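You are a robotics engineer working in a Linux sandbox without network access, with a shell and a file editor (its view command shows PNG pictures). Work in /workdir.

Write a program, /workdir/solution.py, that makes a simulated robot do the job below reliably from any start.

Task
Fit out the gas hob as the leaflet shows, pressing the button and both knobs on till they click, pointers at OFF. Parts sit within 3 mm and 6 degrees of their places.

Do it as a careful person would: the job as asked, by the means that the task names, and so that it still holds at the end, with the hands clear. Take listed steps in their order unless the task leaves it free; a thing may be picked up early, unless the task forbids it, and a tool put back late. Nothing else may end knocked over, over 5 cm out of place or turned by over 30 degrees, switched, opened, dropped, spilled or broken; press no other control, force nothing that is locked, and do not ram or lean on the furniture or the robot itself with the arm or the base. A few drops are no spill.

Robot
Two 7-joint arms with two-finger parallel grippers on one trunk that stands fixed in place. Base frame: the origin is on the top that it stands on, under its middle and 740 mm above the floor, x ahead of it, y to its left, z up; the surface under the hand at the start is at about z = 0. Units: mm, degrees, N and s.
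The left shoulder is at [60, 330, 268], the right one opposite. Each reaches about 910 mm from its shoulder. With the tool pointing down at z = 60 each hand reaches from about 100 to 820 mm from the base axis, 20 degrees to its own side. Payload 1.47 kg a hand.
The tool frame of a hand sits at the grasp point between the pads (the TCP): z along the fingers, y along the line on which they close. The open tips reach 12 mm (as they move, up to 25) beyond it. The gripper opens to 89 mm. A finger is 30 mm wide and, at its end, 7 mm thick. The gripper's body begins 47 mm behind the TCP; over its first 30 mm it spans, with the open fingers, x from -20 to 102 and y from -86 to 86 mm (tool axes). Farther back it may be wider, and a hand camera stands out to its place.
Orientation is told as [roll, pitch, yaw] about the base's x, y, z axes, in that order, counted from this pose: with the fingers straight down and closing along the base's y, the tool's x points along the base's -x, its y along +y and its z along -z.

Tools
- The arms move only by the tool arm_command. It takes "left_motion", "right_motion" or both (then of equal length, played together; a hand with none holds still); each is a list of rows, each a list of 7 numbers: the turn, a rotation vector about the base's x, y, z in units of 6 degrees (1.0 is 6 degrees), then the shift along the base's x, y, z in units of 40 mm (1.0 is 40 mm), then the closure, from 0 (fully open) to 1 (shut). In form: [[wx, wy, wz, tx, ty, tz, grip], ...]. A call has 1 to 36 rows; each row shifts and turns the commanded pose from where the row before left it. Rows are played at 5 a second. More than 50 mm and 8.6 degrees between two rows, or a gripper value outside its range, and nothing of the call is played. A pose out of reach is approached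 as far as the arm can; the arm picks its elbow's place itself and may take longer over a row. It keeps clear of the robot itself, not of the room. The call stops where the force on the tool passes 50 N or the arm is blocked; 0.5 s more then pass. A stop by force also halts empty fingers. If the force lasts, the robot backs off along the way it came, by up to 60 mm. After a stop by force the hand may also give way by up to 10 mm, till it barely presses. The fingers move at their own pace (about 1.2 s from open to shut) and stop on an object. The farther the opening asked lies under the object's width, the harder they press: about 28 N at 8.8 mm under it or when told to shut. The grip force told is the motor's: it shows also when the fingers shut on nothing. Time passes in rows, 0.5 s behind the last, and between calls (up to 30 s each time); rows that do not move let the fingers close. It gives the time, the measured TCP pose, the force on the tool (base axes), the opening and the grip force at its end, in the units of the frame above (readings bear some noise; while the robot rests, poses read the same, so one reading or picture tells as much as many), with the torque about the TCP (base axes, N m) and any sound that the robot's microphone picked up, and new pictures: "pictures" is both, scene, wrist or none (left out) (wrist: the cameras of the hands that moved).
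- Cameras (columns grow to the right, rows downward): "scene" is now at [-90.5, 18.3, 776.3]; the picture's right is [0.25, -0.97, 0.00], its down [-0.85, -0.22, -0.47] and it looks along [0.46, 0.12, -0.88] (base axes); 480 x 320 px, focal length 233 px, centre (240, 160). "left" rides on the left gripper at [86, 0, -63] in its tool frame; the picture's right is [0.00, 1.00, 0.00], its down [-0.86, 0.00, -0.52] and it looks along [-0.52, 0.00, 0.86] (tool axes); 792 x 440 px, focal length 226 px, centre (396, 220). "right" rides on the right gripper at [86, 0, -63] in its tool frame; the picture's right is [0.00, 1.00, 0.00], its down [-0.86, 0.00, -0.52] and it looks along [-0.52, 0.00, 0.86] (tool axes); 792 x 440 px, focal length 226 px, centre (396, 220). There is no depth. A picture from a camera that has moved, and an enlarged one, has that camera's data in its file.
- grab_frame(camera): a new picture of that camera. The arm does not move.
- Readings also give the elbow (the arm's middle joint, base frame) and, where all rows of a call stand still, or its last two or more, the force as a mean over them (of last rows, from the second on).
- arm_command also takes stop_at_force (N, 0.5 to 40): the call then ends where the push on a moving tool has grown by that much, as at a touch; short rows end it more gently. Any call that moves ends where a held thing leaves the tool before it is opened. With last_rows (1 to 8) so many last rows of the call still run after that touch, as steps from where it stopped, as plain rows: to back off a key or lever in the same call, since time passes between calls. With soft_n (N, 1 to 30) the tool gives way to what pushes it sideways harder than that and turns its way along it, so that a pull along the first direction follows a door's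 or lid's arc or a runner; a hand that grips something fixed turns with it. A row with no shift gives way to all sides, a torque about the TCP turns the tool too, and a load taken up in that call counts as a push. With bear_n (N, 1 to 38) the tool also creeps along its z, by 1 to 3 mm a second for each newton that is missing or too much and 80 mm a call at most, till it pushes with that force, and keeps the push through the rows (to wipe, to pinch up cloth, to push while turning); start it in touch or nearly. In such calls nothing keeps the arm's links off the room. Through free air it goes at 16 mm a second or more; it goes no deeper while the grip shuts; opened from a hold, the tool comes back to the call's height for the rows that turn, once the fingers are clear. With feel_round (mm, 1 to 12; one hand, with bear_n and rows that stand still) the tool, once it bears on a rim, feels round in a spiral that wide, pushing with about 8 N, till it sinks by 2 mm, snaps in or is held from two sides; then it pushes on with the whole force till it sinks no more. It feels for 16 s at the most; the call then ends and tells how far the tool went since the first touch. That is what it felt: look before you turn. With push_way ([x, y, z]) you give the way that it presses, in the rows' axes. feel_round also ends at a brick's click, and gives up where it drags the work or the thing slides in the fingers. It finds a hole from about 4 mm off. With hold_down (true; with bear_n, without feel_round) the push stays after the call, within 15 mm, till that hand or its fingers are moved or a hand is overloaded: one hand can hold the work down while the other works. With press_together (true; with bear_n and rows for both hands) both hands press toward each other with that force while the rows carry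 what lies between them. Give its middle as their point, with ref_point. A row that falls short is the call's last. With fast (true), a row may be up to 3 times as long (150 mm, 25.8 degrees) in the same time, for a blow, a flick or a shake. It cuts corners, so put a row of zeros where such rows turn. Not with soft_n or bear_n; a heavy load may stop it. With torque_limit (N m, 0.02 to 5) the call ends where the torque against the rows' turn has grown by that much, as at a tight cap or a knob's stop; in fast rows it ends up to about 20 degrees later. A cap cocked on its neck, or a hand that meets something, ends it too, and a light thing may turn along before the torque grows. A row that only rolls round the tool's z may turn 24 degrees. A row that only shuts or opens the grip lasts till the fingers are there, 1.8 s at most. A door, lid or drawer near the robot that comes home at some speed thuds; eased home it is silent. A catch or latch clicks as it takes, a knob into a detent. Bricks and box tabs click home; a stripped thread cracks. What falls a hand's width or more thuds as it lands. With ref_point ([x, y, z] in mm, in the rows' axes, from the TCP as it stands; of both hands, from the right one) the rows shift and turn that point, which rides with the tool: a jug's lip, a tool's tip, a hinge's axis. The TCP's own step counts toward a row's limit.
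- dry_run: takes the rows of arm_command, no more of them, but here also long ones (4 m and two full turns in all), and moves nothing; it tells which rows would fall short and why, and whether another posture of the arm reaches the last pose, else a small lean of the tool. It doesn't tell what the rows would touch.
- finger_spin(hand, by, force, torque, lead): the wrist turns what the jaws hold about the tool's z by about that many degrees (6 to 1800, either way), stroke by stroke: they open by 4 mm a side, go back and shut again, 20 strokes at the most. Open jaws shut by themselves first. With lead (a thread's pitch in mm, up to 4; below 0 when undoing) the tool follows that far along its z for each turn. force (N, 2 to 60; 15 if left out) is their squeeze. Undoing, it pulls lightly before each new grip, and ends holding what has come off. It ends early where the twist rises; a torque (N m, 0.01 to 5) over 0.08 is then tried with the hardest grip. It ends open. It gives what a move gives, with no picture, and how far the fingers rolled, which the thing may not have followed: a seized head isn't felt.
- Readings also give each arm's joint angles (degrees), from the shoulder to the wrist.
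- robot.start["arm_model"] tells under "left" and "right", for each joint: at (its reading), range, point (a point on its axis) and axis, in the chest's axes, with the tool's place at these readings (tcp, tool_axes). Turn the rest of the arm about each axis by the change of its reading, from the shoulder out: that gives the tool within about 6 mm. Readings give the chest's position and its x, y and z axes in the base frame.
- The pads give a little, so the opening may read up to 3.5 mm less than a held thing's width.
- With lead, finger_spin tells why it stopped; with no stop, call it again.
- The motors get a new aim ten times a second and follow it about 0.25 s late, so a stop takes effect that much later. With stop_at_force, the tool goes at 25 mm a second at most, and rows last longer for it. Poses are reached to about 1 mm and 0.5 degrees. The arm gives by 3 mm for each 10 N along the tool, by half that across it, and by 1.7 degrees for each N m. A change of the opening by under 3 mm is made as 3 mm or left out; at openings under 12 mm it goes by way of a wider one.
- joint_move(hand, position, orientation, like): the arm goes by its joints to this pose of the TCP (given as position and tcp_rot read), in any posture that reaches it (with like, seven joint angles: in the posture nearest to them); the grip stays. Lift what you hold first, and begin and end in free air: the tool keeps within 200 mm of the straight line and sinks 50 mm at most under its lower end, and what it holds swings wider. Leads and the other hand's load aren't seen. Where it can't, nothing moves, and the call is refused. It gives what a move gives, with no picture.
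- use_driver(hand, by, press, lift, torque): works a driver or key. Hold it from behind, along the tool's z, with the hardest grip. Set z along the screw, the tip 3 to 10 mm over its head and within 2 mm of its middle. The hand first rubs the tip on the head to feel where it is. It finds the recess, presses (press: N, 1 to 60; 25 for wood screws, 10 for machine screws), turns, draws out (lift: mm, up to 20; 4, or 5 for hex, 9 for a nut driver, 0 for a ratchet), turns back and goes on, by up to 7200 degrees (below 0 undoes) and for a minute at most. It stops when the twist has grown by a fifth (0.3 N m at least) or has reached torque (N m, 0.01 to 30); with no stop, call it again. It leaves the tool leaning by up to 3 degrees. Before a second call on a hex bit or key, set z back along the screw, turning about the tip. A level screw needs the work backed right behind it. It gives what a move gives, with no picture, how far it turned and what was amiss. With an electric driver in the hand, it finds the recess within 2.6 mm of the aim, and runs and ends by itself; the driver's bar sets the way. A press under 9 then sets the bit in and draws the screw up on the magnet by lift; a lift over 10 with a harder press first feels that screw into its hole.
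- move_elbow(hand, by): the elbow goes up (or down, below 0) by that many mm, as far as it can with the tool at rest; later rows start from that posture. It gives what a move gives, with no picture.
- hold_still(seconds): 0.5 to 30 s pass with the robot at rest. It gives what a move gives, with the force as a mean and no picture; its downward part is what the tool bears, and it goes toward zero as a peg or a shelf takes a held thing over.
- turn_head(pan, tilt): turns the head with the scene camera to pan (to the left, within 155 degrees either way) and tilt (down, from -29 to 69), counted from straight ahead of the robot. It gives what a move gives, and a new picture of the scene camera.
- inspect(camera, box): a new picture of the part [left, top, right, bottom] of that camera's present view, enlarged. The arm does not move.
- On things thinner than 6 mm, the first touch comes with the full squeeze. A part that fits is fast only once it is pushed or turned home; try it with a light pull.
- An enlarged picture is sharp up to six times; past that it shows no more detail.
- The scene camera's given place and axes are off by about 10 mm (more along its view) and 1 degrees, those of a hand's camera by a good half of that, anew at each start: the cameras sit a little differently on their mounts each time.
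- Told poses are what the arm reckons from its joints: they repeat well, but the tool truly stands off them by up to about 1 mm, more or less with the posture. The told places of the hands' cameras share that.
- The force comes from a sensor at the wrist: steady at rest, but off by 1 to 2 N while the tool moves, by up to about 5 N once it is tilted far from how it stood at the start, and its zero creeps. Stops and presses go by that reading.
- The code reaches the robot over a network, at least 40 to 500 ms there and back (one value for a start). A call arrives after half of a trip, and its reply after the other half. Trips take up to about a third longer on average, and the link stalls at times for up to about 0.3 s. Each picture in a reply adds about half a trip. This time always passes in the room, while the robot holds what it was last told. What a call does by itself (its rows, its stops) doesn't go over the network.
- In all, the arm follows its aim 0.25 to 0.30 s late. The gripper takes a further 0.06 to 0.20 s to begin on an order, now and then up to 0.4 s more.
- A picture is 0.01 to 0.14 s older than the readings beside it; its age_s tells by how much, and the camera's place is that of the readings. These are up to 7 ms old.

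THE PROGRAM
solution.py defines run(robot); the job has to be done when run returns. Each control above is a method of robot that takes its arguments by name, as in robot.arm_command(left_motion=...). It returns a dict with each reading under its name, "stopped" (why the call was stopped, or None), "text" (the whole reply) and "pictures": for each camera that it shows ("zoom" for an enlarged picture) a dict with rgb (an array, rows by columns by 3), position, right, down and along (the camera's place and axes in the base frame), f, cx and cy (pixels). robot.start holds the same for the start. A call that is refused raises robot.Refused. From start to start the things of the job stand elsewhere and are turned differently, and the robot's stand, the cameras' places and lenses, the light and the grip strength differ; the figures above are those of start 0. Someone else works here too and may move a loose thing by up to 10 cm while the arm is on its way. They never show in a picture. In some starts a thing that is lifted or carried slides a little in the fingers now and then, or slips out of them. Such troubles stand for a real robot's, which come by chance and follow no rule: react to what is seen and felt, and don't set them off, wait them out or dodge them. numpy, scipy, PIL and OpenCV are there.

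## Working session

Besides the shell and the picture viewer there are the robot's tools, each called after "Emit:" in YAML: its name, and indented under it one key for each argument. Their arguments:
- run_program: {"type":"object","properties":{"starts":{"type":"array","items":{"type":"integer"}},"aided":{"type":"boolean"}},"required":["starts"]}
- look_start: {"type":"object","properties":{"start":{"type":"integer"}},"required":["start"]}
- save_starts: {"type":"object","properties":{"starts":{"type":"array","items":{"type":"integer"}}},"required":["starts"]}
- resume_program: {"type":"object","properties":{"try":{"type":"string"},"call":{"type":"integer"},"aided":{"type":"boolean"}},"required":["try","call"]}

Start 0 reads:
time_s: 0.0
left_position: [352.5, 299.7, 335.6]
left_tcp_rot: [0.0, 0.0, 0.0]
left_wrist_force: [0.0, 0.0, 0.0]
left_wrist_torque: [0.0, 0.0, 0.0]
left_grip_width: 88.7
left_grasp_force: 0.1
left_joint angles: [39.4, -40.2, -22.7, 130.6, -14.5, 87.5, -157.6]
left_elbow: [-45.1, 442.0, 523.0]
right_position: [387.5, -55.9, 327.2]
right_tcp_rot: [0.0, 0.0, -0.1]
right_wrist_force: [0.0, 0.0, 0.0]
right_wrist_torque: [0.0, 0.0, 0.0]
right_grip_width: 88.7
right_grasp_force: 0.0
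right_joint angles: [35.6, -10.2, 3.9, 111.6, 0.7, 78.6, -140.7]
right_elbow: [57.9, -327.2, 566.0]
chest position: [-0.0, -0.2, 268.0]
chest axes: [[1.0, -0.0003, 0.0], [0.0003, 1.0, 0.0], [0.0, 0.0, 1.0]]
head pan, tilt: [14.7, 61.7]
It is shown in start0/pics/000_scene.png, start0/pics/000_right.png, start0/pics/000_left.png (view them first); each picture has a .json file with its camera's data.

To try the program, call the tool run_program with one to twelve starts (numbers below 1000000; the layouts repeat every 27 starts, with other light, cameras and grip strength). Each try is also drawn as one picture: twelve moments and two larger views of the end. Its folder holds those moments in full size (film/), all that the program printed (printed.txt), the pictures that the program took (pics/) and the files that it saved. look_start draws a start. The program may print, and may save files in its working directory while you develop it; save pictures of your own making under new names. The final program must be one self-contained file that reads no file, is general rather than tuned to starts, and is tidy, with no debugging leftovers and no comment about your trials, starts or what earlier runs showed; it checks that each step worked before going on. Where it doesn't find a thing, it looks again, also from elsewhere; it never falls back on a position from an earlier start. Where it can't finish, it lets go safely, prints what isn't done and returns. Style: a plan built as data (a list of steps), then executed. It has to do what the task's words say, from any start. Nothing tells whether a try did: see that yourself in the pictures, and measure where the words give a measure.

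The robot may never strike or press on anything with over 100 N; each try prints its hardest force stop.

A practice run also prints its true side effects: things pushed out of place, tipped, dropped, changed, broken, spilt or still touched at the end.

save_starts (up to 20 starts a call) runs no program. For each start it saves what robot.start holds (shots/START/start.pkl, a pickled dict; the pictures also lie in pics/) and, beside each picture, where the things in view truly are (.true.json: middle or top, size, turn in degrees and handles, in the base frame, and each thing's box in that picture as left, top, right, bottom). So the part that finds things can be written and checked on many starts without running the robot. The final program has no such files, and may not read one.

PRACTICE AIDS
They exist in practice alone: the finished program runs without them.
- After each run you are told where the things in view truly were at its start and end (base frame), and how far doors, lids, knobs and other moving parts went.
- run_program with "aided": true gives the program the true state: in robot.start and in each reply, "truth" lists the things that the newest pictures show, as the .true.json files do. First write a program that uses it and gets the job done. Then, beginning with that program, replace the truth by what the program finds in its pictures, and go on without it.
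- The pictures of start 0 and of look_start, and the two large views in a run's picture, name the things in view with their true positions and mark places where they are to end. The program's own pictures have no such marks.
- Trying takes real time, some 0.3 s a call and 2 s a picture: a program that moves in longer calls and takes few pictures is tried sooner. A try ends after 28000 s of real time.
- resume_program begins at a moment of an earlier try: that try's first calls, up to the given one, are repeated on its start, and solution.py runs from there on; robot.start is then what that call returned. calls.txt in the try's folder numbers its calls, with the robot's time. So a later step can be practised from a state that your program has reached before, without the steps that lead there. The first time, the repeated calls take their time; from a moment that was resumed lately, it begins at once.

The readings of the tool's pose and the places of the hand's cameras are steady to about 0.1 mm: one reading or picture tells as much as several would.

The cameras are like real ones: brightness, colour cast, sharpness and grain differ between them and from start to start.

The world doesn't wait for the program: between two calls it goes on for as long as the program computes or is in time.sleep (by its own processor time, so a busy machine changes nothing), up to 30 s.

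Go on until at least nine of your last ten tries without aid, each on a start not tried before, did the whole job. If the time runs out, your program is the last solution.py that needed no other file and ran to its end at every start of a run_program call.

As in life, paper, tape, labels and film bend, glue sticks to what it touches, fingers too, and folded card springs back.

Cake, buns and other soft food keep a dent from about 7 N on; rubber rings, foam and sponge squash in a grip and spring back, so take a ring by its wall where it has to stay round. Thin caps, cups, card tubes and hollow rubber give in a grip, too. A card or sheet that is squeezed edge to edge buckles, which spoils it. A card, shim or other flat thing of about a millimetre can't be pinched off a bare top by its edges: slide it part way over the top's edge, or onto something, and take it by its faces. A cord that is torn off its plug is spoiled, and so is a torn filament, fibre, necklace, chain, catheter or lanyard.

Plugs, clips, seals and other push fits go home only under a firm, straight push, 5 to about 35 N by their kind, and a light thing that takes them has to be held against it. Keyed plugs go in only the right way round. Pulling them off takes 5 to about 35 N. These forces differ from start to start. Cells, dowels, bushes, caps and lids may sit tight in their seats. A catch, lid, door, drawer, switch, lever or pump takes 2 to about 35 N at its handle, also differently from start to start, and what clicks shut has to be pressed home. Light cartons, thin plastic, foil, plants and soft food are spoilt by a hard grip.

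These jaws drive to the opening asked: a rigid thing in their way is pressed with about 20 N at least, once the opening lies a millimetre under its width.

```bash
cd /workdir; ls -laR . | head -50; cat start0/pics/*.json
```

```text
.:
total 16
drwxr-xr-x  4 agent agent 4096 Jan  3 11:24 .
drwxr-xr-x 22 root  root  4096 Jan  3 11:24 ..
drwxr-xr-x  2 agent agent 4096 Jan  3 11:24 pics
drwxr-xr-x  3 agent agent 4096 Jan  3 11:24 start0

./pics:
total 8
drwxr-xr-x 2 agent agent 4096 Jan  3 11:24 .
drwxr-xr-x 4 agent agent 4096 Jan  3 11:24 ..

./start0:
total 12
drwxr-xr-x 3 agent agent 4096 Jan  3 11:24 .
drwxr-xr-x 4 agent agent 4096 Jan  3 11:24 ..
drwxr-xr-x 2 agent agent 4096 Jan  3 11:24 pics

./start0/pics:
total 1004
drwxr-xr-x 2 agent agent   4096 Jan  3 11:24 .
drwxr-xr-x 3 agent agent   4096 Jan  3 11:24 ..
-rw-r--r-- 1 agent agent    193 Jan  1  1970 000_left.json
-rw-r--r-- 1 agent agent 377583 Jan  1  1970 000_left.png
-rw-r--r-- 1 agent agent    194 Jan  1  1970 000_right.json
-rw-r--r-- 1 agent agent 375217 Jan  1  1970 000_right.png
-rw-r--r-- 1 agent agent    194 Jan  1  1970 000_scene.json
-rw-r--r-- 1 agent agent 246244 Jan  1  1970 000_scene.png
{"position": [267.6, 299.8, 399.6], "right": [-0.0008, 1.0, -0.0001], "down": [0.8562, 0.0006, 0.5167], "along": [0.5167, 0.0004, -0.8562], "f": 225.9, "cx": 396.0, "cy": 220.0, "age_s": 0.045}{"position": [301.7, -54.4, 389.1], "right": [0.0002, 1.0, -0.0001], "down": [0.8558, -0.0001, 0.5173], "along": [0.5173, -0.0001, -0.8558], "f": 225.9, "cx": 396.0, "cy": 220.0, "age_s": 0.022}{"position": [-90.5, 18.3, 776.3], "right": [0.2535, -0.9673, 0.0], "down": [-0.8519, -0.2232, -0.4737], "along": [0.4582, 0.1201, -0.8807], "f": 232.9, "cx": 240.0, "cy": 160.0, "age_s": 0.016}
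```

View /workdir/start0/pics/000_scene.png

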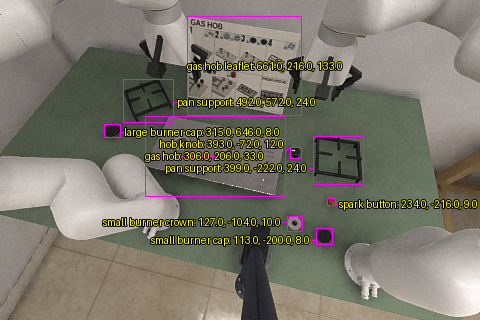

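View /workdir/start0/pics/000_right.png

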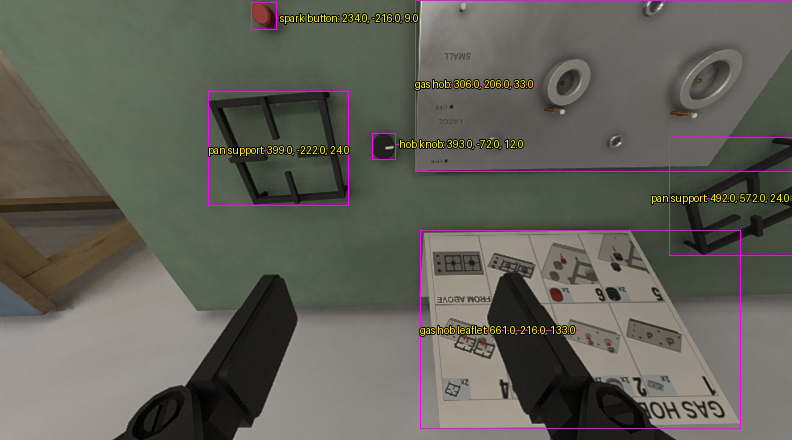

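View /workdir/start0/pics/000_left.png

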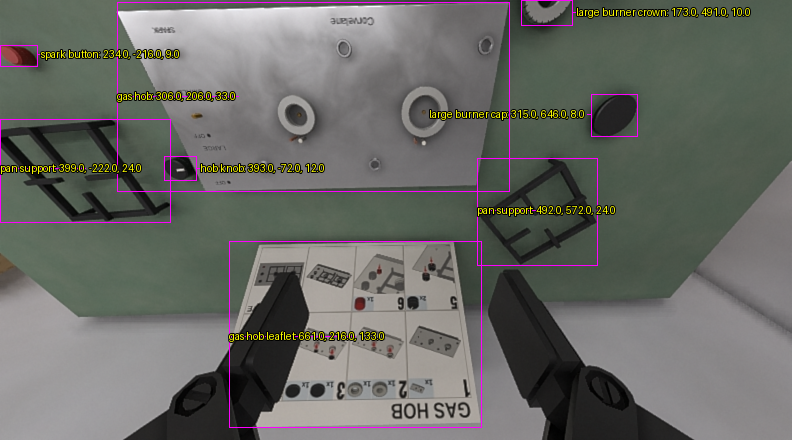

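Emit:
save_starts:
  starts: [0,1,2,3,4,5,6,7,8,9,10,11,12,13]

```text
shots/0: start.pkl, pics/000_scene.true.json, pics/000_right.true.json, pics/000_left.true.json
shots/1: start.pkl, pics/000_scene.true.json, pics/000_right.true.json, pics/000_left.true.json
shots/2: start.pkl, pics/000_scene.true.json, pics/000_right.true.json, pics/000_left.true.json
shots/3: start.pkl, pics/000_scene.true.json, pics/000_right.true.json, pics/000_left.true.json
shots/4: start.pkl, pics/000_scene.true.json, pics/000_right.true.json, pics/000_left.true.json
shots/5: start.pkl, pics/000_scene.true.json, pics/000_right.true.json, pics/000_left.true.json
shots/6: start.pkl, pics/000_scene.true.json, pics/000_right.true.json, pics/000_left.true.json
shots/7: start.pkl, pics/000_scene.true.json, pics/000_right.true.json, pics/000_left.true.json
shots/8: start.pkl, pics/000_scene.true.json, pics/000_right.true.json, pics/000_left.true.json
shots/9: start.pkl, pics/000_scene.true.json, pics/000_right.true.json, pics/000_left.true.json
shots/10: start.pkl, pics/000_scene.true.json, pics/000_right.true.json, pics/000_left.true.json
shots/11: start.pkl, pics/000_scene.true.json, pics/000_right.true.json, pics/000_left.true.json
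shots/12: start.pkl, pics/000_scene.true.json, pics/000_right.true.json, pics/000_left.true.json
shots/13: start.pkl, pics/000_scene.true.json, pics/000_right.true.json, pics/000_left.true.json
```

```bash
cd /workdir; nproc; free -g; python3 -c "
import sys, numpy, scipy, cv2, PIL
print(sys.version, numpy.__version__, scipy.__version__, cv2.__version__, PIL.__version__)"; pip list 2>/dev/null | head -50
```

```text
2
               total        used        free      shared  buff/cache   available
Mem:               3           0           3           0           0           3
Swap:              0           0           0
3.13.15 (main, Aug  5 2026, 12:25:43) [GCC 15.3.0] 2.3.5 1.16.1 4.12.0 12.3.0
```

```bash
cd /workdir; ls -R shots/0; for f in shots/0/pics/*.true.json; do echo $f; cat $f; echo; done; python3 -c "
import pickle
d=pickle.load(open('shots/0/start.pkl','rb'))
for k,v in d.items():
    if k=='pictures':
        for c,p in v.items(): print(c,{a:(b if a!='rgb' else b.shape) for a,b in p.items()})
    else: print(k,v)
"
```

```text
shots/0:
pics
start.pkl

shots/0/pics:
000_left.json
000_left.png
000_left.true.json
000_right.json
000_right.png
000_right.true.json
000_scene.json
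000_scene.png
000_scene.true.json
shots/0/pics/000_left.true.json
{"time_s": 0.0, "things": [{"name": "gas hob", "centre": [306.0, 206.0, 33.0], "size": [460.0, 230.0, 65.0], "yaw": -89.0, "tilt": 0, "foot_top_z": [0.0, 65.0], "box": [117, 2, 509, 191]}, {"name": "large burner crown", "centre": [173.0, 491.0, 10.0], "size": [60.0, 60.0, 20.0], "yaw": -77.0, "tilt": 0, "foot_top_z": [0.0, 20.0], "box": [521, 0, 572, 25]}, {"name": "large burner cap", "centre": [315.0, 646.0, 8.0], "size": [60.0, 60.0, 16.0], "yaw": 74.0, "tilt": 0, "foot_top_z": [0.0, 16.0], "box": [591, 94, 637, 136]}, {"name": "pan support", "centre": [492.0, 572.0, 24.0], "size": [158.0, 158.0, 48.0], "yaw": 42.0, "tilt": 0, "foot_top_z": [0.0, 48.0], "box": [477, 158, 597, 265]}, {"name": "small burner crown", "centre": [127.0, -104.0, 10.0], "size": [46.0, 46.0, 20.0], "yaw": 141.0, "tilt": 0, "foot_top_z": [0.0, 20.0]}, {"name": "small burner cap", "centre": [113.0, -200.0, 8.0], "size": [46.0, 46.0, 16.0], "yaw": -56.0, "tilt": 0, "foot_top_z": [0.0, 16.0]}, {"name": "pan support", "centre": [399.0, -222.0, 24.0], "size": [158.0, 158.0, 48.0], "yaw": 4.0, "tilt": 0, "foot_top_z": [0.0, 48.0], "box": [0, 119, 170, 222]}, {"name": "hob knob", "centre": [393.0, -72.0, 12.0], "size": [36.0, 36.0, 24.0], "yaw": 6.0, "tilt": 0, "foot_top_z": [0.0, 24.0], "box": [164, 156, 196, 180]}, {"name": "spark button", "centre": [234.0, -216.0, 9.0], "size": [22.0, 22.0, 18.0], "yaw": 167.0, "tilt": 0, "foot_top_z": [0.0, 18.0], "box": [0, 45, 37, 66]}, {"name": "gas hob leaflet", "centre": [661.0, 216.0, 133.0], "size": [420.0, 193.0, 265.0], "yaw": -90.0, "tilt": 0, "foot_top_z": [0.0, 265.0], "box": [229, 241, 481, 427]}]}
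shots/0/pics/000_right.true.json
{"time_s": 0.0, "things": [{"name": "gas hob", "centre": [306.0, 206.0, 33.0], "size": [460.0, 230.0, 65.0], "yaw": -89.0, "tilt": 0, "foot_top_z": [0.0, 65.0], "box": [415, 0, 792, 171]}, {"name": "large burner crown", "centre": [173.0, 491.0, 10.0], "size": [60.0, 60.0, 20.0], "yaw": -77.0, "tilt": 0, "foot_top_z": [0.0, 20.0]}, {"name": "large burner cap", "centre": [315.0, 646.0, 8.0], "size": [60.0, 60.0, 16.0], "yaw": 74.0, "tilt": 0, "foot_top_z": [0.0, 16.0]}, {"name": "pan support", "centre": [492.0, 572.0, 24.0], "size": [158.0, 158.0, 48.0], "yaw": 42.0, "tilt": 0, "foot_top_z": [0.0, 48.0], "box": [669, 137, 792, 255]}, {"name": "small burner crown", "centre": [127.0, -104.0, 10.0], "size": [46.0, 46.0, 20.0], "yaw": 141.0, "tilt": 0, "foot_top_z": [0.0, 20.0]}, {"name": "small burner cap", "centre": [113.0, -200.0, 8.0], "size": [46.0, 46.0, 16.0], "yaw": -56.0, "tilt": 0, "foot_top_z": [0.0, 16.0]}, {"name": "pan support", "centre": [399.0, -222.0, 24.0], "size": [158.0, 158.0, 48.0], "yaw": 4.0, "tilt": 0, "foot_top_z": [0.0, 48.0], "box": [208, 91, 348, 205]}, {"name": "hob knob", "centre": [393.0, -72.0, 12.0], "size": [36.0, 36.0, 24.0], "yaw": 6.0, "tilt": 0, "foot_top_z": [0.0, 24.0], "box": [372, 133, 395, 159]}, {"name": "spark button", "centre": [234.0, -216.0, 9.0], "size": [22.0, 22.0, 18.0], "yaw": 167.0, "tilt": 0, "foot_top_z": [0.0, 18.0], "box": [251, 2, 276, 29]}, {"name": "gas hob leaflet", "centre": [661.0, 216.0, 133.0], "size": [420.0, 193.0, 265.0], "yaw": -90.0, "tilt": 0, "foot_top_z": [0.0, 265.0], "box": [420, 230, 740, 428]}]}
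shots/0/pics/000_scene.true.json
{"time_s": 0.0, "things": [{"name": "gas hob", "centre": [306.0, 206.0, 33.0], "size": [460.0, 230.0, 65.0], "yaw": -89.0, "tilt": 0, "foot_top_z": [0.0, 65.0], "box": [145, 116, 285, 196]}, {"name": "large burner crown", "centre": [173.0, 491.0, 10.0], "size": [60.0, 60.0, 20.0], "yaw": -77.0, "tilt": 0, "foot_top_z": [0.0, 20.0]}, {"name": "large burner cap", "centre": [315.0, 646.0, 8.0], "size": [60.0, 60.0, 16.0], "yaw": 74.0, "tilt": 0, "foot_top_z": [0.0, 16.0], "box": [104, 124, 120, 137]}, {"name": "pan support", "centre": [492.0, 572.0, 24.0], "size": [158.0, 158.0, 48.0], "yaw": 42.0, "tilt": 0, "foot_top_z": [0.0, 48.0], "box": [123, 79, 173, 122]}, {"name": "small burner crown", "centre": [127.0, -104.0, 10.0], "size": [46.0, 46.0, 20.0], "yaw": 141.0, "tilt": 0, "foot_top_z": [0.0, 20.0], "box": [287, 216, 302, 231]}, {"name": "small burner cap", "centre": [113.0, -200.0, 8.0], "size": [46.0, 46.0, 16.0], "yaw": -56.0, "tilt": 0, "foot_top_z": [0.0, 16.0], "box": [316, 228, 332, 244]}, {"name": "pan support", "centre": [399.0, -222.0, 24.0], "size": [158.0, 158.0, 48.0], "yaw": 4.0, "tilt": 0, "foot_top_z": [0.0, 48.0], "box": [313, 136, 363, 184]}, {"name": "hob knob", "centre": [393.0, -72.0, 12.0], "size": [36.0, 36.0, 24.0], "yaw": 6.0, "tilt": 0, "foot_top_z": [0.0, 24.0], "box": [290, 147, 301, 158]}, {"name": "spark button", "centre": [234.0, -216.0, 9.0], "size": [22.0, 22.0, 18.0], "yaw": 167.0, "tilt": 0, "foot_top_z": [0.0, 18.0], "box": [327, 198, 335, 205]}, {"name": "gas hob leaflet", "centre": [661.0, 216.0, 133.0], "size": [420.0, 193.0, 265.0], "yaw": -90.0, "tilt": 0, "foot_top_z": [0.0, 265.0], "box": [187, 16, 301, 115]}]}
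stopped None
text time_s: 0.0
left_position: [352.5, 299.7, 335.6]
left_tcp_rot: [0.0, 0.0, 0.0]
left_wrist_force: [0.0, 0.0, 0.0]
left_wrist_torque: [0.0, 0.0, 0.0]
left_grip_width: 88.7
left_grasp_force: 0.1
left_joint angles: [39.4, -40.2, -22.7, 130.6, -14.5, 87.5, -157.6]
left_elbow: [-45.1, 442.0, 523.0]
right_position: [387.5, -55.9, 327.2]
right_tcp_rot: [0.0, 0.0, -0.1]
right_wrist_force: [0.0, 0.0, 0.0]
right_wrist_torque: [0.0, 0.0, 0.0]
right_grip_width: 88.7
right_grasp_force: 0.0
right_joint angles: [35.6, -10.2, 3.9, 111.6, 0.7, 78.6, -140.7]
right_elbow: [57.9, -327.2, 566.0]
chest position: [-0.0, -0.2, 268.0]
chest axes: [[1.0, -0.0003, 0.0], [0.0003, 1.0, 0.0], [0.0, 0.0, 1.0]]
head pan, tilt: [14.7, 61.7]
time_s 0.0
left_position [352.5, 299.7, 335.6]
left_tcp_rot [0.0, 0.0, 0.0]
left_wrist_force [0.0, 0.0, 0.0]
left_wrist_torque [0.0, 0.0, 0.0]
left_grip_width 88.7
left_grasp_force 0.1
left_joint angles [39.4, -40.2, -22.7, 130.6, -14.5, 87.5, -157.6]
left_elbow [-45.1, 442.0, 523.0]
right_position [387.5, -55.9, 327.2]
right_tcp_rot [0.0, 0.0, -0.1]
right_wrist_force [0.0, 0.0, 0.0]
right_wrist_torque [0.0, 0.0, 0.0]
right_grip_width 88.7
right_grasp_force 0.0
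right_joint angles [35.6, -10.2, 3.9, 111.6, 0.7, 78.6, -140.7]
right_elbow [57.9, -327.2, 566.0]
chest position [-0.0, -0.2, 268.0]
chest axes [[1.0, -0.0003, 0.0], [0.0003, 1.0, 0.0], [0.0, 0.0, 1.0]]
head pan, tilt [14.7, 61.7]
scene {'position': array([-90.5,  18.3, 776.3]), 'right': array([ 0.2535, -0.9673,  0.    ]), 'down': array([-0.8519, -0.2232, -0.4737]), 'along': array([ 0.4582,  0.1201, -0.8807]), 'f': 232.9, 'cx': 240.0, 'cy': 160.0, 'age_s': 0.016, 'rgb': (320, 480, 3)}
right {'position': array([301.7, -54.4, 389.1]), 'right': array([ 2.e-04,  1.e+00, -1.e-04]), 'down': array([ 8.558e-01, -1.000e-04,  5.173e-01]), 'along': array([ 5.173e-01, -1.000e-04, -8.558e-01]), 'f': 225.9, 'cx': 396.0, 'cy': 220.0, 'age_s': 0.022, 'rgb': (440, 792, 3)}
left {'position': array([267.6, 299.8, 399.6]), 'right': array([-8.e-04,  1.e+00, -1.e-04]), 'down': array([8.562e-01, 6.000e-04, 5.167e-01]), 'along': array([ 5.167e-01,  4.000e-04, -8.562e-01]), 'f': 225.9, 'cx': 396.0, 'cy': 220.0, 'age_s': 0.045, 'rgb': (440, 792, 3)}
arm_model {'left': {'at': [39.43, -40.22, -22.75, 130.61, -14.46, 87.46, -157.64], 'range': [[-175.0, 175.0], [-116.0, 118.0], [-175.0, 175.0], [-3.0, 181.0], [-175.0, 175.0], [-95.0, 178.0], [-175.0, 175.0]], 'point': [[60.0, 330.0, 0.0], [60.0, 330.0, 0.0], [-86.1, 450.2, 223.8], [-44.7, 442.4, 255.0], [282.3, 328.9, 314.6], [282.3, 328.9, 314.6], [352.5, 300.0, 217.6]], 'axis': [[0.0, 0.0, -1.0], [0.6351, 0.7724, 0.0], [0.4987, -0.4101, -0.7636], [0.3577, 0.8998, -0.2497], [-0.924, 0.3797, 0.0449], [0.3801, 0.9249, -0.0002], [0.0007, 0.0, 1.0]], 'slides': [False, False, False, False, False, False, False], 'tcp': [352.4, 300.1, 67.8], 'tool_axes': [[-1.0, -0.0004, 0.0007], [-0.0004, 1.0, 0.0], [-0.0007, 0.0, -1.0]]}, 'right': {'at': [35.57, -10.2, 3.93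, 111.61, 0.72, 78.57, -140.66], 'range': [[-175.0, 175.0], [-116.0, 118.0], [-175.0, 175.0], [-3.0, 181.0], [-175.0, 175.0], [-95.0, 178.0], [-175.0, 175.0]], 'point': [[60.0, -330.0, 0.0], [60.0, -330.0, 0.0], [17.8, -360.2, 288.4], [57.6, -327.3, 297.7], [328.7, -104.1, 305.7], [328.7, -104.1, 305.7], [387.5, -56.0, 208.7]], 'axis': [[0.0, 0.0, 1.0], [-0.5818, 0.8134, 0.0], [-0.144, -0.103, 0.9842], [-0.6353, 0.7722, -0.0121], [0.7584, 0.6209, -0.1982], [-0.6334, 0.7738, 0.0003], [-0.0001, 0.0002, -1.0]], 'slides': [False, False, False, False, False, False, False], 'tcp': [387.5, -55.9, 58.9], 'tool_axes': [[-1.0, 0.0006, 0.0001], [0.0006, 1.0, 0.0002], [-0.0001, 0.0002, -1.0]]}}
```

Emit:
save_starts:
  starts: [14,15,16,17,18,19,20,21,22,23,24,25,26]

```text
shots/14: start.pkl, pics/000_scene.true.json, pics/000_right.true.json, pics/000_left.true.json
shots/15: start.pkl, pics/000_scene.true.json, pics/000_right.true.json, pics/000_left.true.json
shots/16: start.pkl, pics/000_scene.true.json, pics/000_right.true.json, pics/000_left.true.json
shots/17: start.pkl, pics/000_scene.true.json, pics/000_right.true.json, pics/000_left.true.json
shots/18: start.pkl, pics/000_scene.true.json, pics/000_right.true.json, pics/000_left.true.json
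shots/19: start.pkl, pics/000_scene.true.json, pics/000_right.true.json, pics/000_left.true.json
shots/20: start.pkl, pics/000_scene.true.json, pics/000_right.true.json, pics/000_left.true.json
shots/21: start.pkl, pics/000_scene.true.json, pics/000_right.true.json, pics/000_left.true.json
shots/22: start.pkl, pics/000_scene.true.json, pics/000_right.true.json, pics/000_left.true.json
shots/23: start.pkl, pics/000_scene.true.json, pics/000_right.true.json, pics/000_left.true.json
shots/24: start.pkl, pics/000_scene.true.json, pics/000_right.true.json, pics/000_left.true.json
shots/25: start.pkl, pics/000_scene.true.json, pics/000_right.true.json, pics/000_left.true.json
shots/26: start.pkl, pics/000_scene.true.json, pics/000_right.true.json, pics/000_left.true.json
```

```bash
cd /workdir; python3 -c "
import json,pickle,glob
for s in range(27):
    th={}
    for c in ['scene','left','right']:
        for t in json.load(open(f'shots/{s}/pics/000_{c}.true.json'))['things']:
            th[(t['name'],tuple(t['centre']))]=t
    d=pickle.load(open(f'shots/{s}/start.pkl','rb'))
    print('START',s,d['left_position'],d['right_position'],d['head pan, tilt'],d['chest position'],d['chest axes'][0], d['pictures']['scene']['f'], d['pictures']['left']['f'])
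    print('   ','; '.join(f\"{k[0]} {[int(x) for x in k[1]]} {int(t['yaw'])} {[int(x) for x in t['size']] if s<3 or 'hob'==k[0][-3:] else ''}\" for k,t in th.items()))
"
```

```text
START 0 [352.5, 299.7, 335.6] [387.5, -55.9, 327.2] [14.7, 61.7] [-0.0, -0.2, 268.0] [1.0, -0.0003, 0.0] 232.9 225.9
    gas hob [306, 206, 33] -89 [460, 230, 65]; large burner crown [173, 491, 10] -77 [60, 60, 20]; large burner cap [315, 646, 8] 74 [60, 60, 16]; pan support [492, 572, 24] 42 [158, 158, 48]; small burner crown [127, -104, 10] 141 [46, 46, 20]; small burner cap [113, -200, 8] -56 [46, 46, 16]; pan support [399, -222, 24] 4 [158, 158, 48]; hob knob [393, -72, 12] 6 [36, 36, 24]; spark button [234, -216, 9] 167 [22, 22, 18]; gas hob leaflet [661, 216, 133] -90 [420, 193, 265]
START 1 [376.4, 269.6, 333.0] [388.0, -51.0, 284.5] [14.6, 60.1] [0.2, 0.1, 268.2] [1.0, 0.0002, 0.0] 237.2 225.9
    gas hob [342, 125, 33] -77 [460, 230, 65]; large burner cap [211, 608, 8] -59 [60, 60, 16]; pan support [506, 504, 24] -162 [158, 158, 48]; small burner crown [145, -29, 10] -19 [46, 46, 20]; small burner cap [300, -378, 8] -126 [46, 46, 16]; pan support [583, -255, 24] 38 [158, 158, 48]; hob knob [217, 438, 12] 3 [36, 36, 24]; hob knob [363, -173, 12] -106 [36, 36, 24]; spark button [195, -191, 9] -24 [22, 22, 18]; gas hob leaflet [652, 141, 133] -91 [420, 193, 265]
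START 2 [399.9, 284.9, 301.9] [508.5, -98.3, 262.7] [20.9, 64.0] [0.2, -0.1, 268.1] [1.0, 0.0001, 0.0] 238.4 225.9
    gas hob [304, 141, 33] -83 [460, 230, 65]; large burner crown [202, 571, 10] -91 [60, 60, 20]; large burner cap [247, 434, 8] 63 [60, 60, 16]; pan support [439, 532, 24] -51 [158, 158, 48]; small burner crown [98, 111, 10] 38 [46, 46, 20]; small burner cap [92, -172, 8] 50 [46, 46, 16]; pan support [592, -166, 24] 102 [158, 158, 48]; hob knob [123, 232, 12] 135 [36, 36, 24]; hob knob [284, -175, 12] 105 [36, 36, 24]; spark button [436, -180, 9] 111 [22, 22, 18]; gas hob leaflet [614, 209, 133] -84 [420, 193, 265]
START 3 [455.0, 85.8, 260.2] [433.5, -230.3, 304.6] [10.2, 63.2] [0.0, -0.1, 267.9] [1.0, 0.0002, 0.0] 223.1 225.9
    gas hob [324, 105, 33] -86 [460, 230, 65]; large burner cap [56, 133, 8] 143 ; pan support [487, 480, 24] -148 ; small burner crown [93, -127, 10] -85 ; small burner cap [218, -255, 8] -90 ; pan support [482, -246, 24] 110 ; hob knob [156, 258, 12] -71 ; hob knob [332, -268, 12] -31 ; spark button [239, -200, 9] -22 ; gas hob leaflet [659, 106, 133] -91 
START 4 [398.1, 501.9, 275.6] [386.1, 65.3, 289.1] [21.6, 60.3] [0.1, 0.2, 268.0] [1.0, -0.0003, 0.0] 200.2 225.9
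    gas hob [385, 406, 33] -129 [460, 230, 65]; large burner crown [430, 737, 10] 108 ; large burner cap [548, 644, 8] 140 ; pan support [825, 486, 24] -115 ; small burner crown [105, 203, 10] 154 ; small burner cap [356, 70, 8] -89 ; pan support [290, -97, 24] 106 ; hob knob [326, 625, 12] -37 ; hob knob [167, 81, 12] 154 ; spark button [49, 94, 9] 2 ; gas hob leaflet [662, 196, 133] -130 
START 5 [68.8, 730.4, 305.1] [455.4, 84.6, 284.3] [22.8, 62.5] [-0.0, 0.0, 268.1] [1.0, -0.0004, 0.0] 223.3 225.9
    gas hob [284, 265, 33] -93 [460, 230, 65]; large burner crown [216, 675, 10] -29 ; large burner cap [34, 571, 8] 158 ; pan support [405, 615, 24] -115 ; small burner crown [68, 183, 10] -56 ; small burner cap [172, -5, 8] -88 ; pan support [411, -122, 24] -113 ; hob knob [91, 459, 12] 168 ; hob knob [66, 93, 12] -108 ; spark button [230, -111, 9] -31 ; gas hob leaflet [563, 224, 133] -79 
START 6 [415.2, 488.2, 311.1] [462.4, 25.0, 277.4] [12.6, 58.0] [0.1, -0.1, 267.9] [1.0, -0.0001, 0.0] 246.9 225.9
    gas hob [523, 310, 33] -141 [460, 230, 65]; large burner crown [335, 415, 10] -88 ; large burner cap [722, 611, 8] 86 ; pan support [934, 402, 24] 137 ; small burner crown [124, 127, 10] 108 ; small burner cap [249, 324, 8] -118 ; pan support [250, -69, 24] -60 ; hob knob [733, 274, 12] 137 ; hob knob [266, 191, 12] 77 ; spark button [149, 356, 9] -70 ; gas hob leaflet [747, 76, 133] -139 
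START 7 [456.7, -73.1, 233.6] [388.9, -508.9, 307.0] [-9.4, 58.0] [-0.0, 0.1, 268.0] [1.0, 0.0003, 0.0] 248.8 225.9
    gas hob [469, -329, 33] 53 [460, 230, 65]; large burner crown [304, -223, 10] -137 ; large burner cap [121, -51, 8] 107 ; pan support [343, 177, 24] 164 ; small burner crown [655, -658, 10] 2 ; small burner cap [725, -501, 8] -78 ; pan support [832, -328, 24] -31 ; hob knob [236, -80, 12] 66 ; hob knob [594, -476, 12] -122 ; spark button [635, -439, 9] -13 ; gas hob leaflet [676, -2, 133] -40 
START 8 [67.8, 730.6, 337.9] [460.4, 45.8, 340.7] [29.9, 61.9] [0.0, -0.2, 268.0] [1.0, -0.0004, 0.0] 214.2 225.9
    gas hob [305, 317, 33] -90 [460, 230, 65]; large burner crown [266, 650, 10] -176 ; large burner cap [90, 689, 8] -90 ; pan support [439, 676, 24] -107 ; small burner crown [37, 101, 10] -34 ; small burner cap [266, -40, 8] -20 ; pan support [476, -52, 24] 89 ; hob knob [272, 719, 12] 3 ; hob knob [134, 116, 12] 142 ; spark button [105, 45, 9] -82 ; gas hob leaflet [576, 321, 133] -93 
START 9 [390.7, 507.7, 305.8] [457.3, 70.5, 273.2] [9.4, 61.0] [-0.0, -0.1, 268.0] [1.0, -0.0002, 0.0] 222.5 225.9
    gas hob [473, 312, 33] -134 [460, 230, 65]; large burner crown [312, 445, 10] 131 ; large burner cap [619, 647, 8] -36 ; pan support [789, 540, 24] 59 ; small burner crown [185, 306, 10] 62 ; small burner cap [95, 61, 8] -146 ; pan support [374, -90, 24] -168 ; hob knob [712, 332, 12] -3 ; hob knob [229, 90, 12] -180 ; spark button [312, 94, 9] 165 ; gas hob leaflet [728, 121, 133] -133 
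START 10 [68.0, 730.5, 363.0] [384.3, 75.2, 301.3] [37.0, 59.6] [-0.1, 0.0, 267.9] [1.0, 0.0002, 0.0] 190.2 225.9
    gas hob [269, 395, 33] -84 [460, 230, 65]; large burner crown [257, 719, 10] -65 ; large burner cap [38, 673, 8] -171 ; pan support [427, 750, 24] 178 ; small burner crown [114, 168, 10] 166 ; small burner cap [201, 63, 8] 61 ; pan support [595, 79, 24] 55 ; hob knob [97, 819, 12] 6 ; hob knob [324, 73, 12] -141 ; spark button [394, 133, 9] -127 ; gas hob leaflet [531, 428, 133] -94 
START 11 [352.8, 521.3, 364.2] [462.3, 18.1, 340.4] [17.8, 58.8] [0.1, 0.1, 268.1] [1.0, -0.0002, 0.0] 229.4 225.9
    gas hob [377, 312, 33] -47 [460, 230, 65]; large burner crown [458, 503, 10] -51 ; large burner cap [792, 646, 8] -130 ; pan support [886, 430, 24] -31 ; small burner crown [44, 162, 10] 135 ; small burner cap [152, 246, 8] 163 ; pan support [315, -1, 24] -132 ; hob knob [540, 609, 12] -66 ; hob knob [239, 212, 12] -79 ; spark button [135, 116, 9] -50 ; gas hob leaflet [694, 112, 133] -137 
START 12 [68.6, 730.2, 288.9] [489.9, 42.0, 265.9] [24.1, 62.8] [-0.0, -0.1, 268.1] [1.0, -0.0005, 0.0] 226.0 225.9
    gas hob [327, 301, 33] -98 [460, 230, 65]; large burner crown [147, 589, 10] -84 ; large burner cap [177, 715, 8] 173 ; pan support [427, 672, 24] 25 ; small burner crown [118, -133, 10] 148 ; small burner cap [106, 121, 8] -43 ; pan support [545, -81, 24] 60 ; hob knob [126, 463, 12] -157 ; hob knob [96, -53, 12] 27 ; spark button [292, -13, 9] -144 ; gas hob leaflet [604, 321, 133] -95 
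START 13 [368.5, 280.7, 362.7] [462.1, -21.4, 343.7] [10.4, 63.7] [0.1, -0.2, 267.9] [1.0, -0.0001, 0.0] 200.5 225.9
    gas hob [339, 176, 33] -98 [460, 230, 65]; large burner crown [319, 636, 10] -35 ; large burner cap [214, 491, 8] 142 ; pan support [499, 616, 24] 38 ; small burner crown [52, -95, 10] -17 ; small burner cap [156, -286, 8] 154 ; pan support [530, -173, 24] 85 ; hob knob [145, -27, 12] 38 ; spark button [376, -141, 9] 18 ; gas hob leaflet [633, 175, 133] -89 
START 14 [68.1, 730.2, 340.9] [462.0, 16.6, 279.8] [21.3, 65.4] [-0.0, -0.0, 268.1] [1.0, 0.0005, 0.0] 249.3 225.9
    gas hob [294, 253, 33] -85 [460, 230, 65]; large burner crown [98, 540, 10] -78 ; large burner cap [133, 664, 8] 104 ; pan support [308, 588, 24] -85 ; small burner crown [93, -195, 10] 97 ; small burner cap [80, 103, 8] -80 ; pan support [418, -136, 24] 42 ; hob knob [335, 732, 12] 36 ; hob knob [98, -41, 12] -55 ; spark button [264, -53, 9] -71 ; gas hob leaflet [546, 257, 133] -84 
START 15 [418.5, 378.7, 279.0] [461.9, 7.2, 326.8] [17.4, 61.1] [-0.0, -0.1, 268.0] [1.0, 0.0002, 0.0] 198.0 225.9
    gas hob [287, 181, 33] -86 [460, 230, 65]; pan support [543, 550, 24] -36 ; small burner crown [130, -44, 10] -170 ; small burner cap [139, -179, 8] 36 ; pan support [440, -227, 24] -139 ; hob knob [451, 186, 12] 84 ; hob knob [219, -98, 12] -78 ; spark button [280, -213, 9] -36 ; gas hob leaflet [597, 148, 133] -88 
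START 16 [396.7, 503.1, 329.4] [388.0, 56.4, 348.6] [9.0, 59.4] [-0.1, -0.0, 268.1] [1.0, 0.0004, 0.0] 232.9 225.9
    gas hob [484, 257, 33] -140 [460, 230, 65]; large burner crown [469, 555, 10] 7 ; large burner cap [772, 498, 8] 85 ; pan support [878, 315, 24] -140 ; small burner crown [286, 359, 10] -50 ; small burner cap [61, 225, 8] -169 ; pan support [316, -137, 24] -82 ; hob knob [633, 560, 12] 147 ; hob knob [251, 69, 12] -163 ; spark button [107, 88, 9] -159 ; gas hob leaflet [658, 18, 133] -131 
START 17 [400.7, 530.9, 288.7] [389.7, 40.1, 358.6] [7.6, 62.5] [0.0, 0.1, 268.0] [1.0, 0.0004, 0.0] 190.6 225.9
    gas hob [413, 267, 33] -138 [460, 230, 65]; large burner crown [594, 613, 10] -159 ; large burner cap [712, 627, 8] 69 ; pan support [837, 307, 24] -78 ; small burner crown [470, 112, 10] -54 ; small burner cap [101, 183, 8] -18 ; pan support [264, -114, 24] 12 ; hob knob [373, 471, 12] 97 ; hob knob [184, 53, 12] 12 ; spark button [45, 126, 9] -161 ; gas hob leaflet [621, 21, 133] -130 
START 18 [186.5, 710.3, 361.0] [462.6, 15.2, 333.0] [24.0, 60.7] [0.1, 0.0, 267.9] [1.0, 0.0, 0.0] 225.4 225.9
    gas hob [330, 271, 33] -94 [460, 230, 65]; large burner crown [506, 355, 10] 96 ; large burner cap [109, 648, 8] 10 ; pan support [410, 643, 24] 84 ; small burner crown [117, 194, 10] 20 ; small burner cap [204, -84, 8] 47 ; pan support [506, -97, 24] 11 ; hob knob [176, 456, 12] -157 ; hob knob [160, 1, 12] -129 ; spark button [368, -157, 9] -122 ; gas hob leaflet [678, 285, 133] -95 
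START 19 [360.2, 533.5, 363.8] [384.0, 74.6, 333.9] [25.4, 59.9] [-0.0, -0.0, 268.0] [1.0, 0.0005, 0.0] 180.0 225.9
    gas hob [379, 338, 33] 132 [460, 230, 65]; large burner crown [537, 701, 10] -102 ; large burner cap [640, 449, 8] 126 ; pan support [835, 439, 24] -134 ; small burner crown [167, 53, 10] 23 ; small burner cap [134, 240, 8] 59 ; pan support [289, -74, 24] 93 ; hob knob [526, 483, 12] 72 ; hob knob [176, 170, 12] 14 ; gas hob leaflet [678, 103, 133] -146 
START 20 [429.5, 430.7, 360.7] [497.7, 42.6, 265.8] [27.9, 61.1] [0.1, 0.2, 267.9] [1.0, -0.0001, 0.0] 208.8 225.9
    gas hob [332, 266, 33] -99 [460, 230, 65]; large burner crown [279, 730, 10] 89 ; large burner cap [80, 557, 8] -132 ; pan support [458, 641, 24] 70 ; small burner crown [176, -111, 10] -95 ; small burner cap [53, 200, 8] 75 ; pan support [418, -134, 24] -93 ; hob knob [528, 458, 12] -54 ; hob knob [257, -13, 12] -11 ; spark button [211, -173, 9] 39 ; gas hob leaflet [650, 186, 133] -94 
START 21 [389.7, -34.8, 289.2] [392.8, -468.6, 291.0] [-17.6, 56.6] [0.1, -0.0, 268.0] [1.0, -0.0004, 0.0] 219.4 225.9
    gas hob [431, -316, 33] 60 [460, 230, 65]; large burner crown [103, -190, 10] -65 ; large burner cap [351, -74, 8] 127 ; pan support [301, 163, 24] -40 ; small burner crown [727, -504, 10] 58 ; small burner cap [482, -636, 8] -178 ; pan support [820, -374, 24] -122 ; hob knob [237, -171, 12] 114 ; hob knob [660, -435, 12] -169 ; spark button [580, -543, 9] 53 ; gas hob leaflet [686, -22, 133] -45 
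START 22 [407.7, 494.2, 260.8] [461.5, -32.2, 345.6] [21.3, 63.1] [-0.1, -0.0, 267.8] [1.0, -0.0002, 0.0] 241.8 225.9
    gas hob [311, 232, 33] -83 [460, 230, 65]; large burner crown [65, 218, 10] -128 ; pan support [385, 634, 24] 55 ; small burner crown [139, -193, 10] 151 ; small burner cap [323, -146, 8] 59 ; pan support [558, -102, 24] -170 ; hob knob [462, 389, 12] -143 ; hob knob [299, -52, 12] 58 ; spark button [209, -176, 9] -117 ; gas hob leaflet [632, 266, 133] -88 
START 23 [380.1, 515.7, 316.4] [462.4, 14.0, 341.3] [22.0, 60.0] [-0.0, -0.0, 268.0] [1.0, 0.0005, 0.0] 232.4 225.9
    gas hob [304, 191, 33] -94 [460, 230, 65]; large burner crown [184, 642, 10] 178 ; large burner cap [237, 506, 8] 47 ; pan support [491, 595, 24] 98 ; small burner crown [84, 182, 10] -42 ; small burner cap [412, -207, 8] -17 ; pan support [576, -134, 24] -12 ; hob knob [506, 398, 12] 111 ; hob knob [195, -90, 12] 15 ; spark button [345, -207, 9] -145 ; gas hob leaflet [663, 181, 133] -91 
START 24 [402.4, 426.1, 300.4] [387.7, 53.5, 293.9] [17.6, 59.1] [0.0, 0.1, 268.0] [1.0, 0.0004, 0.0] 185.6 225.9
    gas hob [467, 236, 33] -129 [460, 230, 65]; large burner crown [711, 487, 10] -158 ; large burner cap [555, 621, 8] 127 ; pan support [865, 395, 24] -114 ; small burner crown [249, 370, 10] -34 ; small burner cap [240, 274, 8] -124 ; pan support [313, -139, 24] 171 ; hob knob [638, 641, 12] 110 ; hob knob [130, 173, 12] -143 ; spark button [255, 32, 9] -116 ; gas hob leaflet [676, 45, 133] -136 
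START 25 [348.4, 538.0, 354.0] [461.8, 26.6, 295.9] [9.0, 62.4] [-0.1, 0.0, 268.0] [1.0, 0.0004, 0.0] 207.7 225.9
    gas hob [366, 315, 33] 40 [460, 230, 65]; large burner crown [625, 508, 10] -1 ; large burner cap [672, 715, 8] 128 ; pan support [808, 388, 24] -135 ; small burner crown [61, 104, 10] -152 ; small burner cap [380, 86, 8] -125 ; pan support [354, -127, 24] 12 ; hob knob [622, 293, 12] 167 ; hob knob [321, 53, 12] -56 ; spark button [191, -70, 9] -39 ; gas hob leaflet [680, 19, 133] -137 
START 26 [353.5, 534.8, 364.0] [462.5, 18.7, 256.8] [26.6, 59.5] [-0.1, 0.1, 268.0] [1.0, 0.0003, 0.0] 222.7 225.9
    gas hob [386, 393, 33] 126 [460, 230, 65]; large burner crown [747, 680, 10] 88 ; large burner cap [556, 661, 8] -120 ; pan support [866, 364, 24] -74 ; small burner crown [218, 142, 10] -108 ; small burner cap [77, 96, 8] -25 ; pan support [243, -29, 24] -146 ; hob knob [691, 484, 12] -74 ; hob knob [233, 251, 12] -35 ; spark button [134, 239, 9] 72 ; gas hob leaflet [609, -27, 133] -140 
```

```bash
cd /workdir; mkdir -p v; python3 -c "
import pickle,numpy as np
from PIL import Image
for k,rng in enumerate([range(0,9),range(9,18),range(18,27)]):
    W=Image.new('RGB',(480*3,320*3))
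    for i,s in enumerate(rng):
        d=pickle.load(open(f'shots/{s}/start.pkl','rb'))
        W.paste(Image.fromarray(d['pictures']['scene']['rgb']),((i%3)*480,(i//3)*320))
    W.save(f'v/scenes{k}.png')
"
```

```text
(no output)
```

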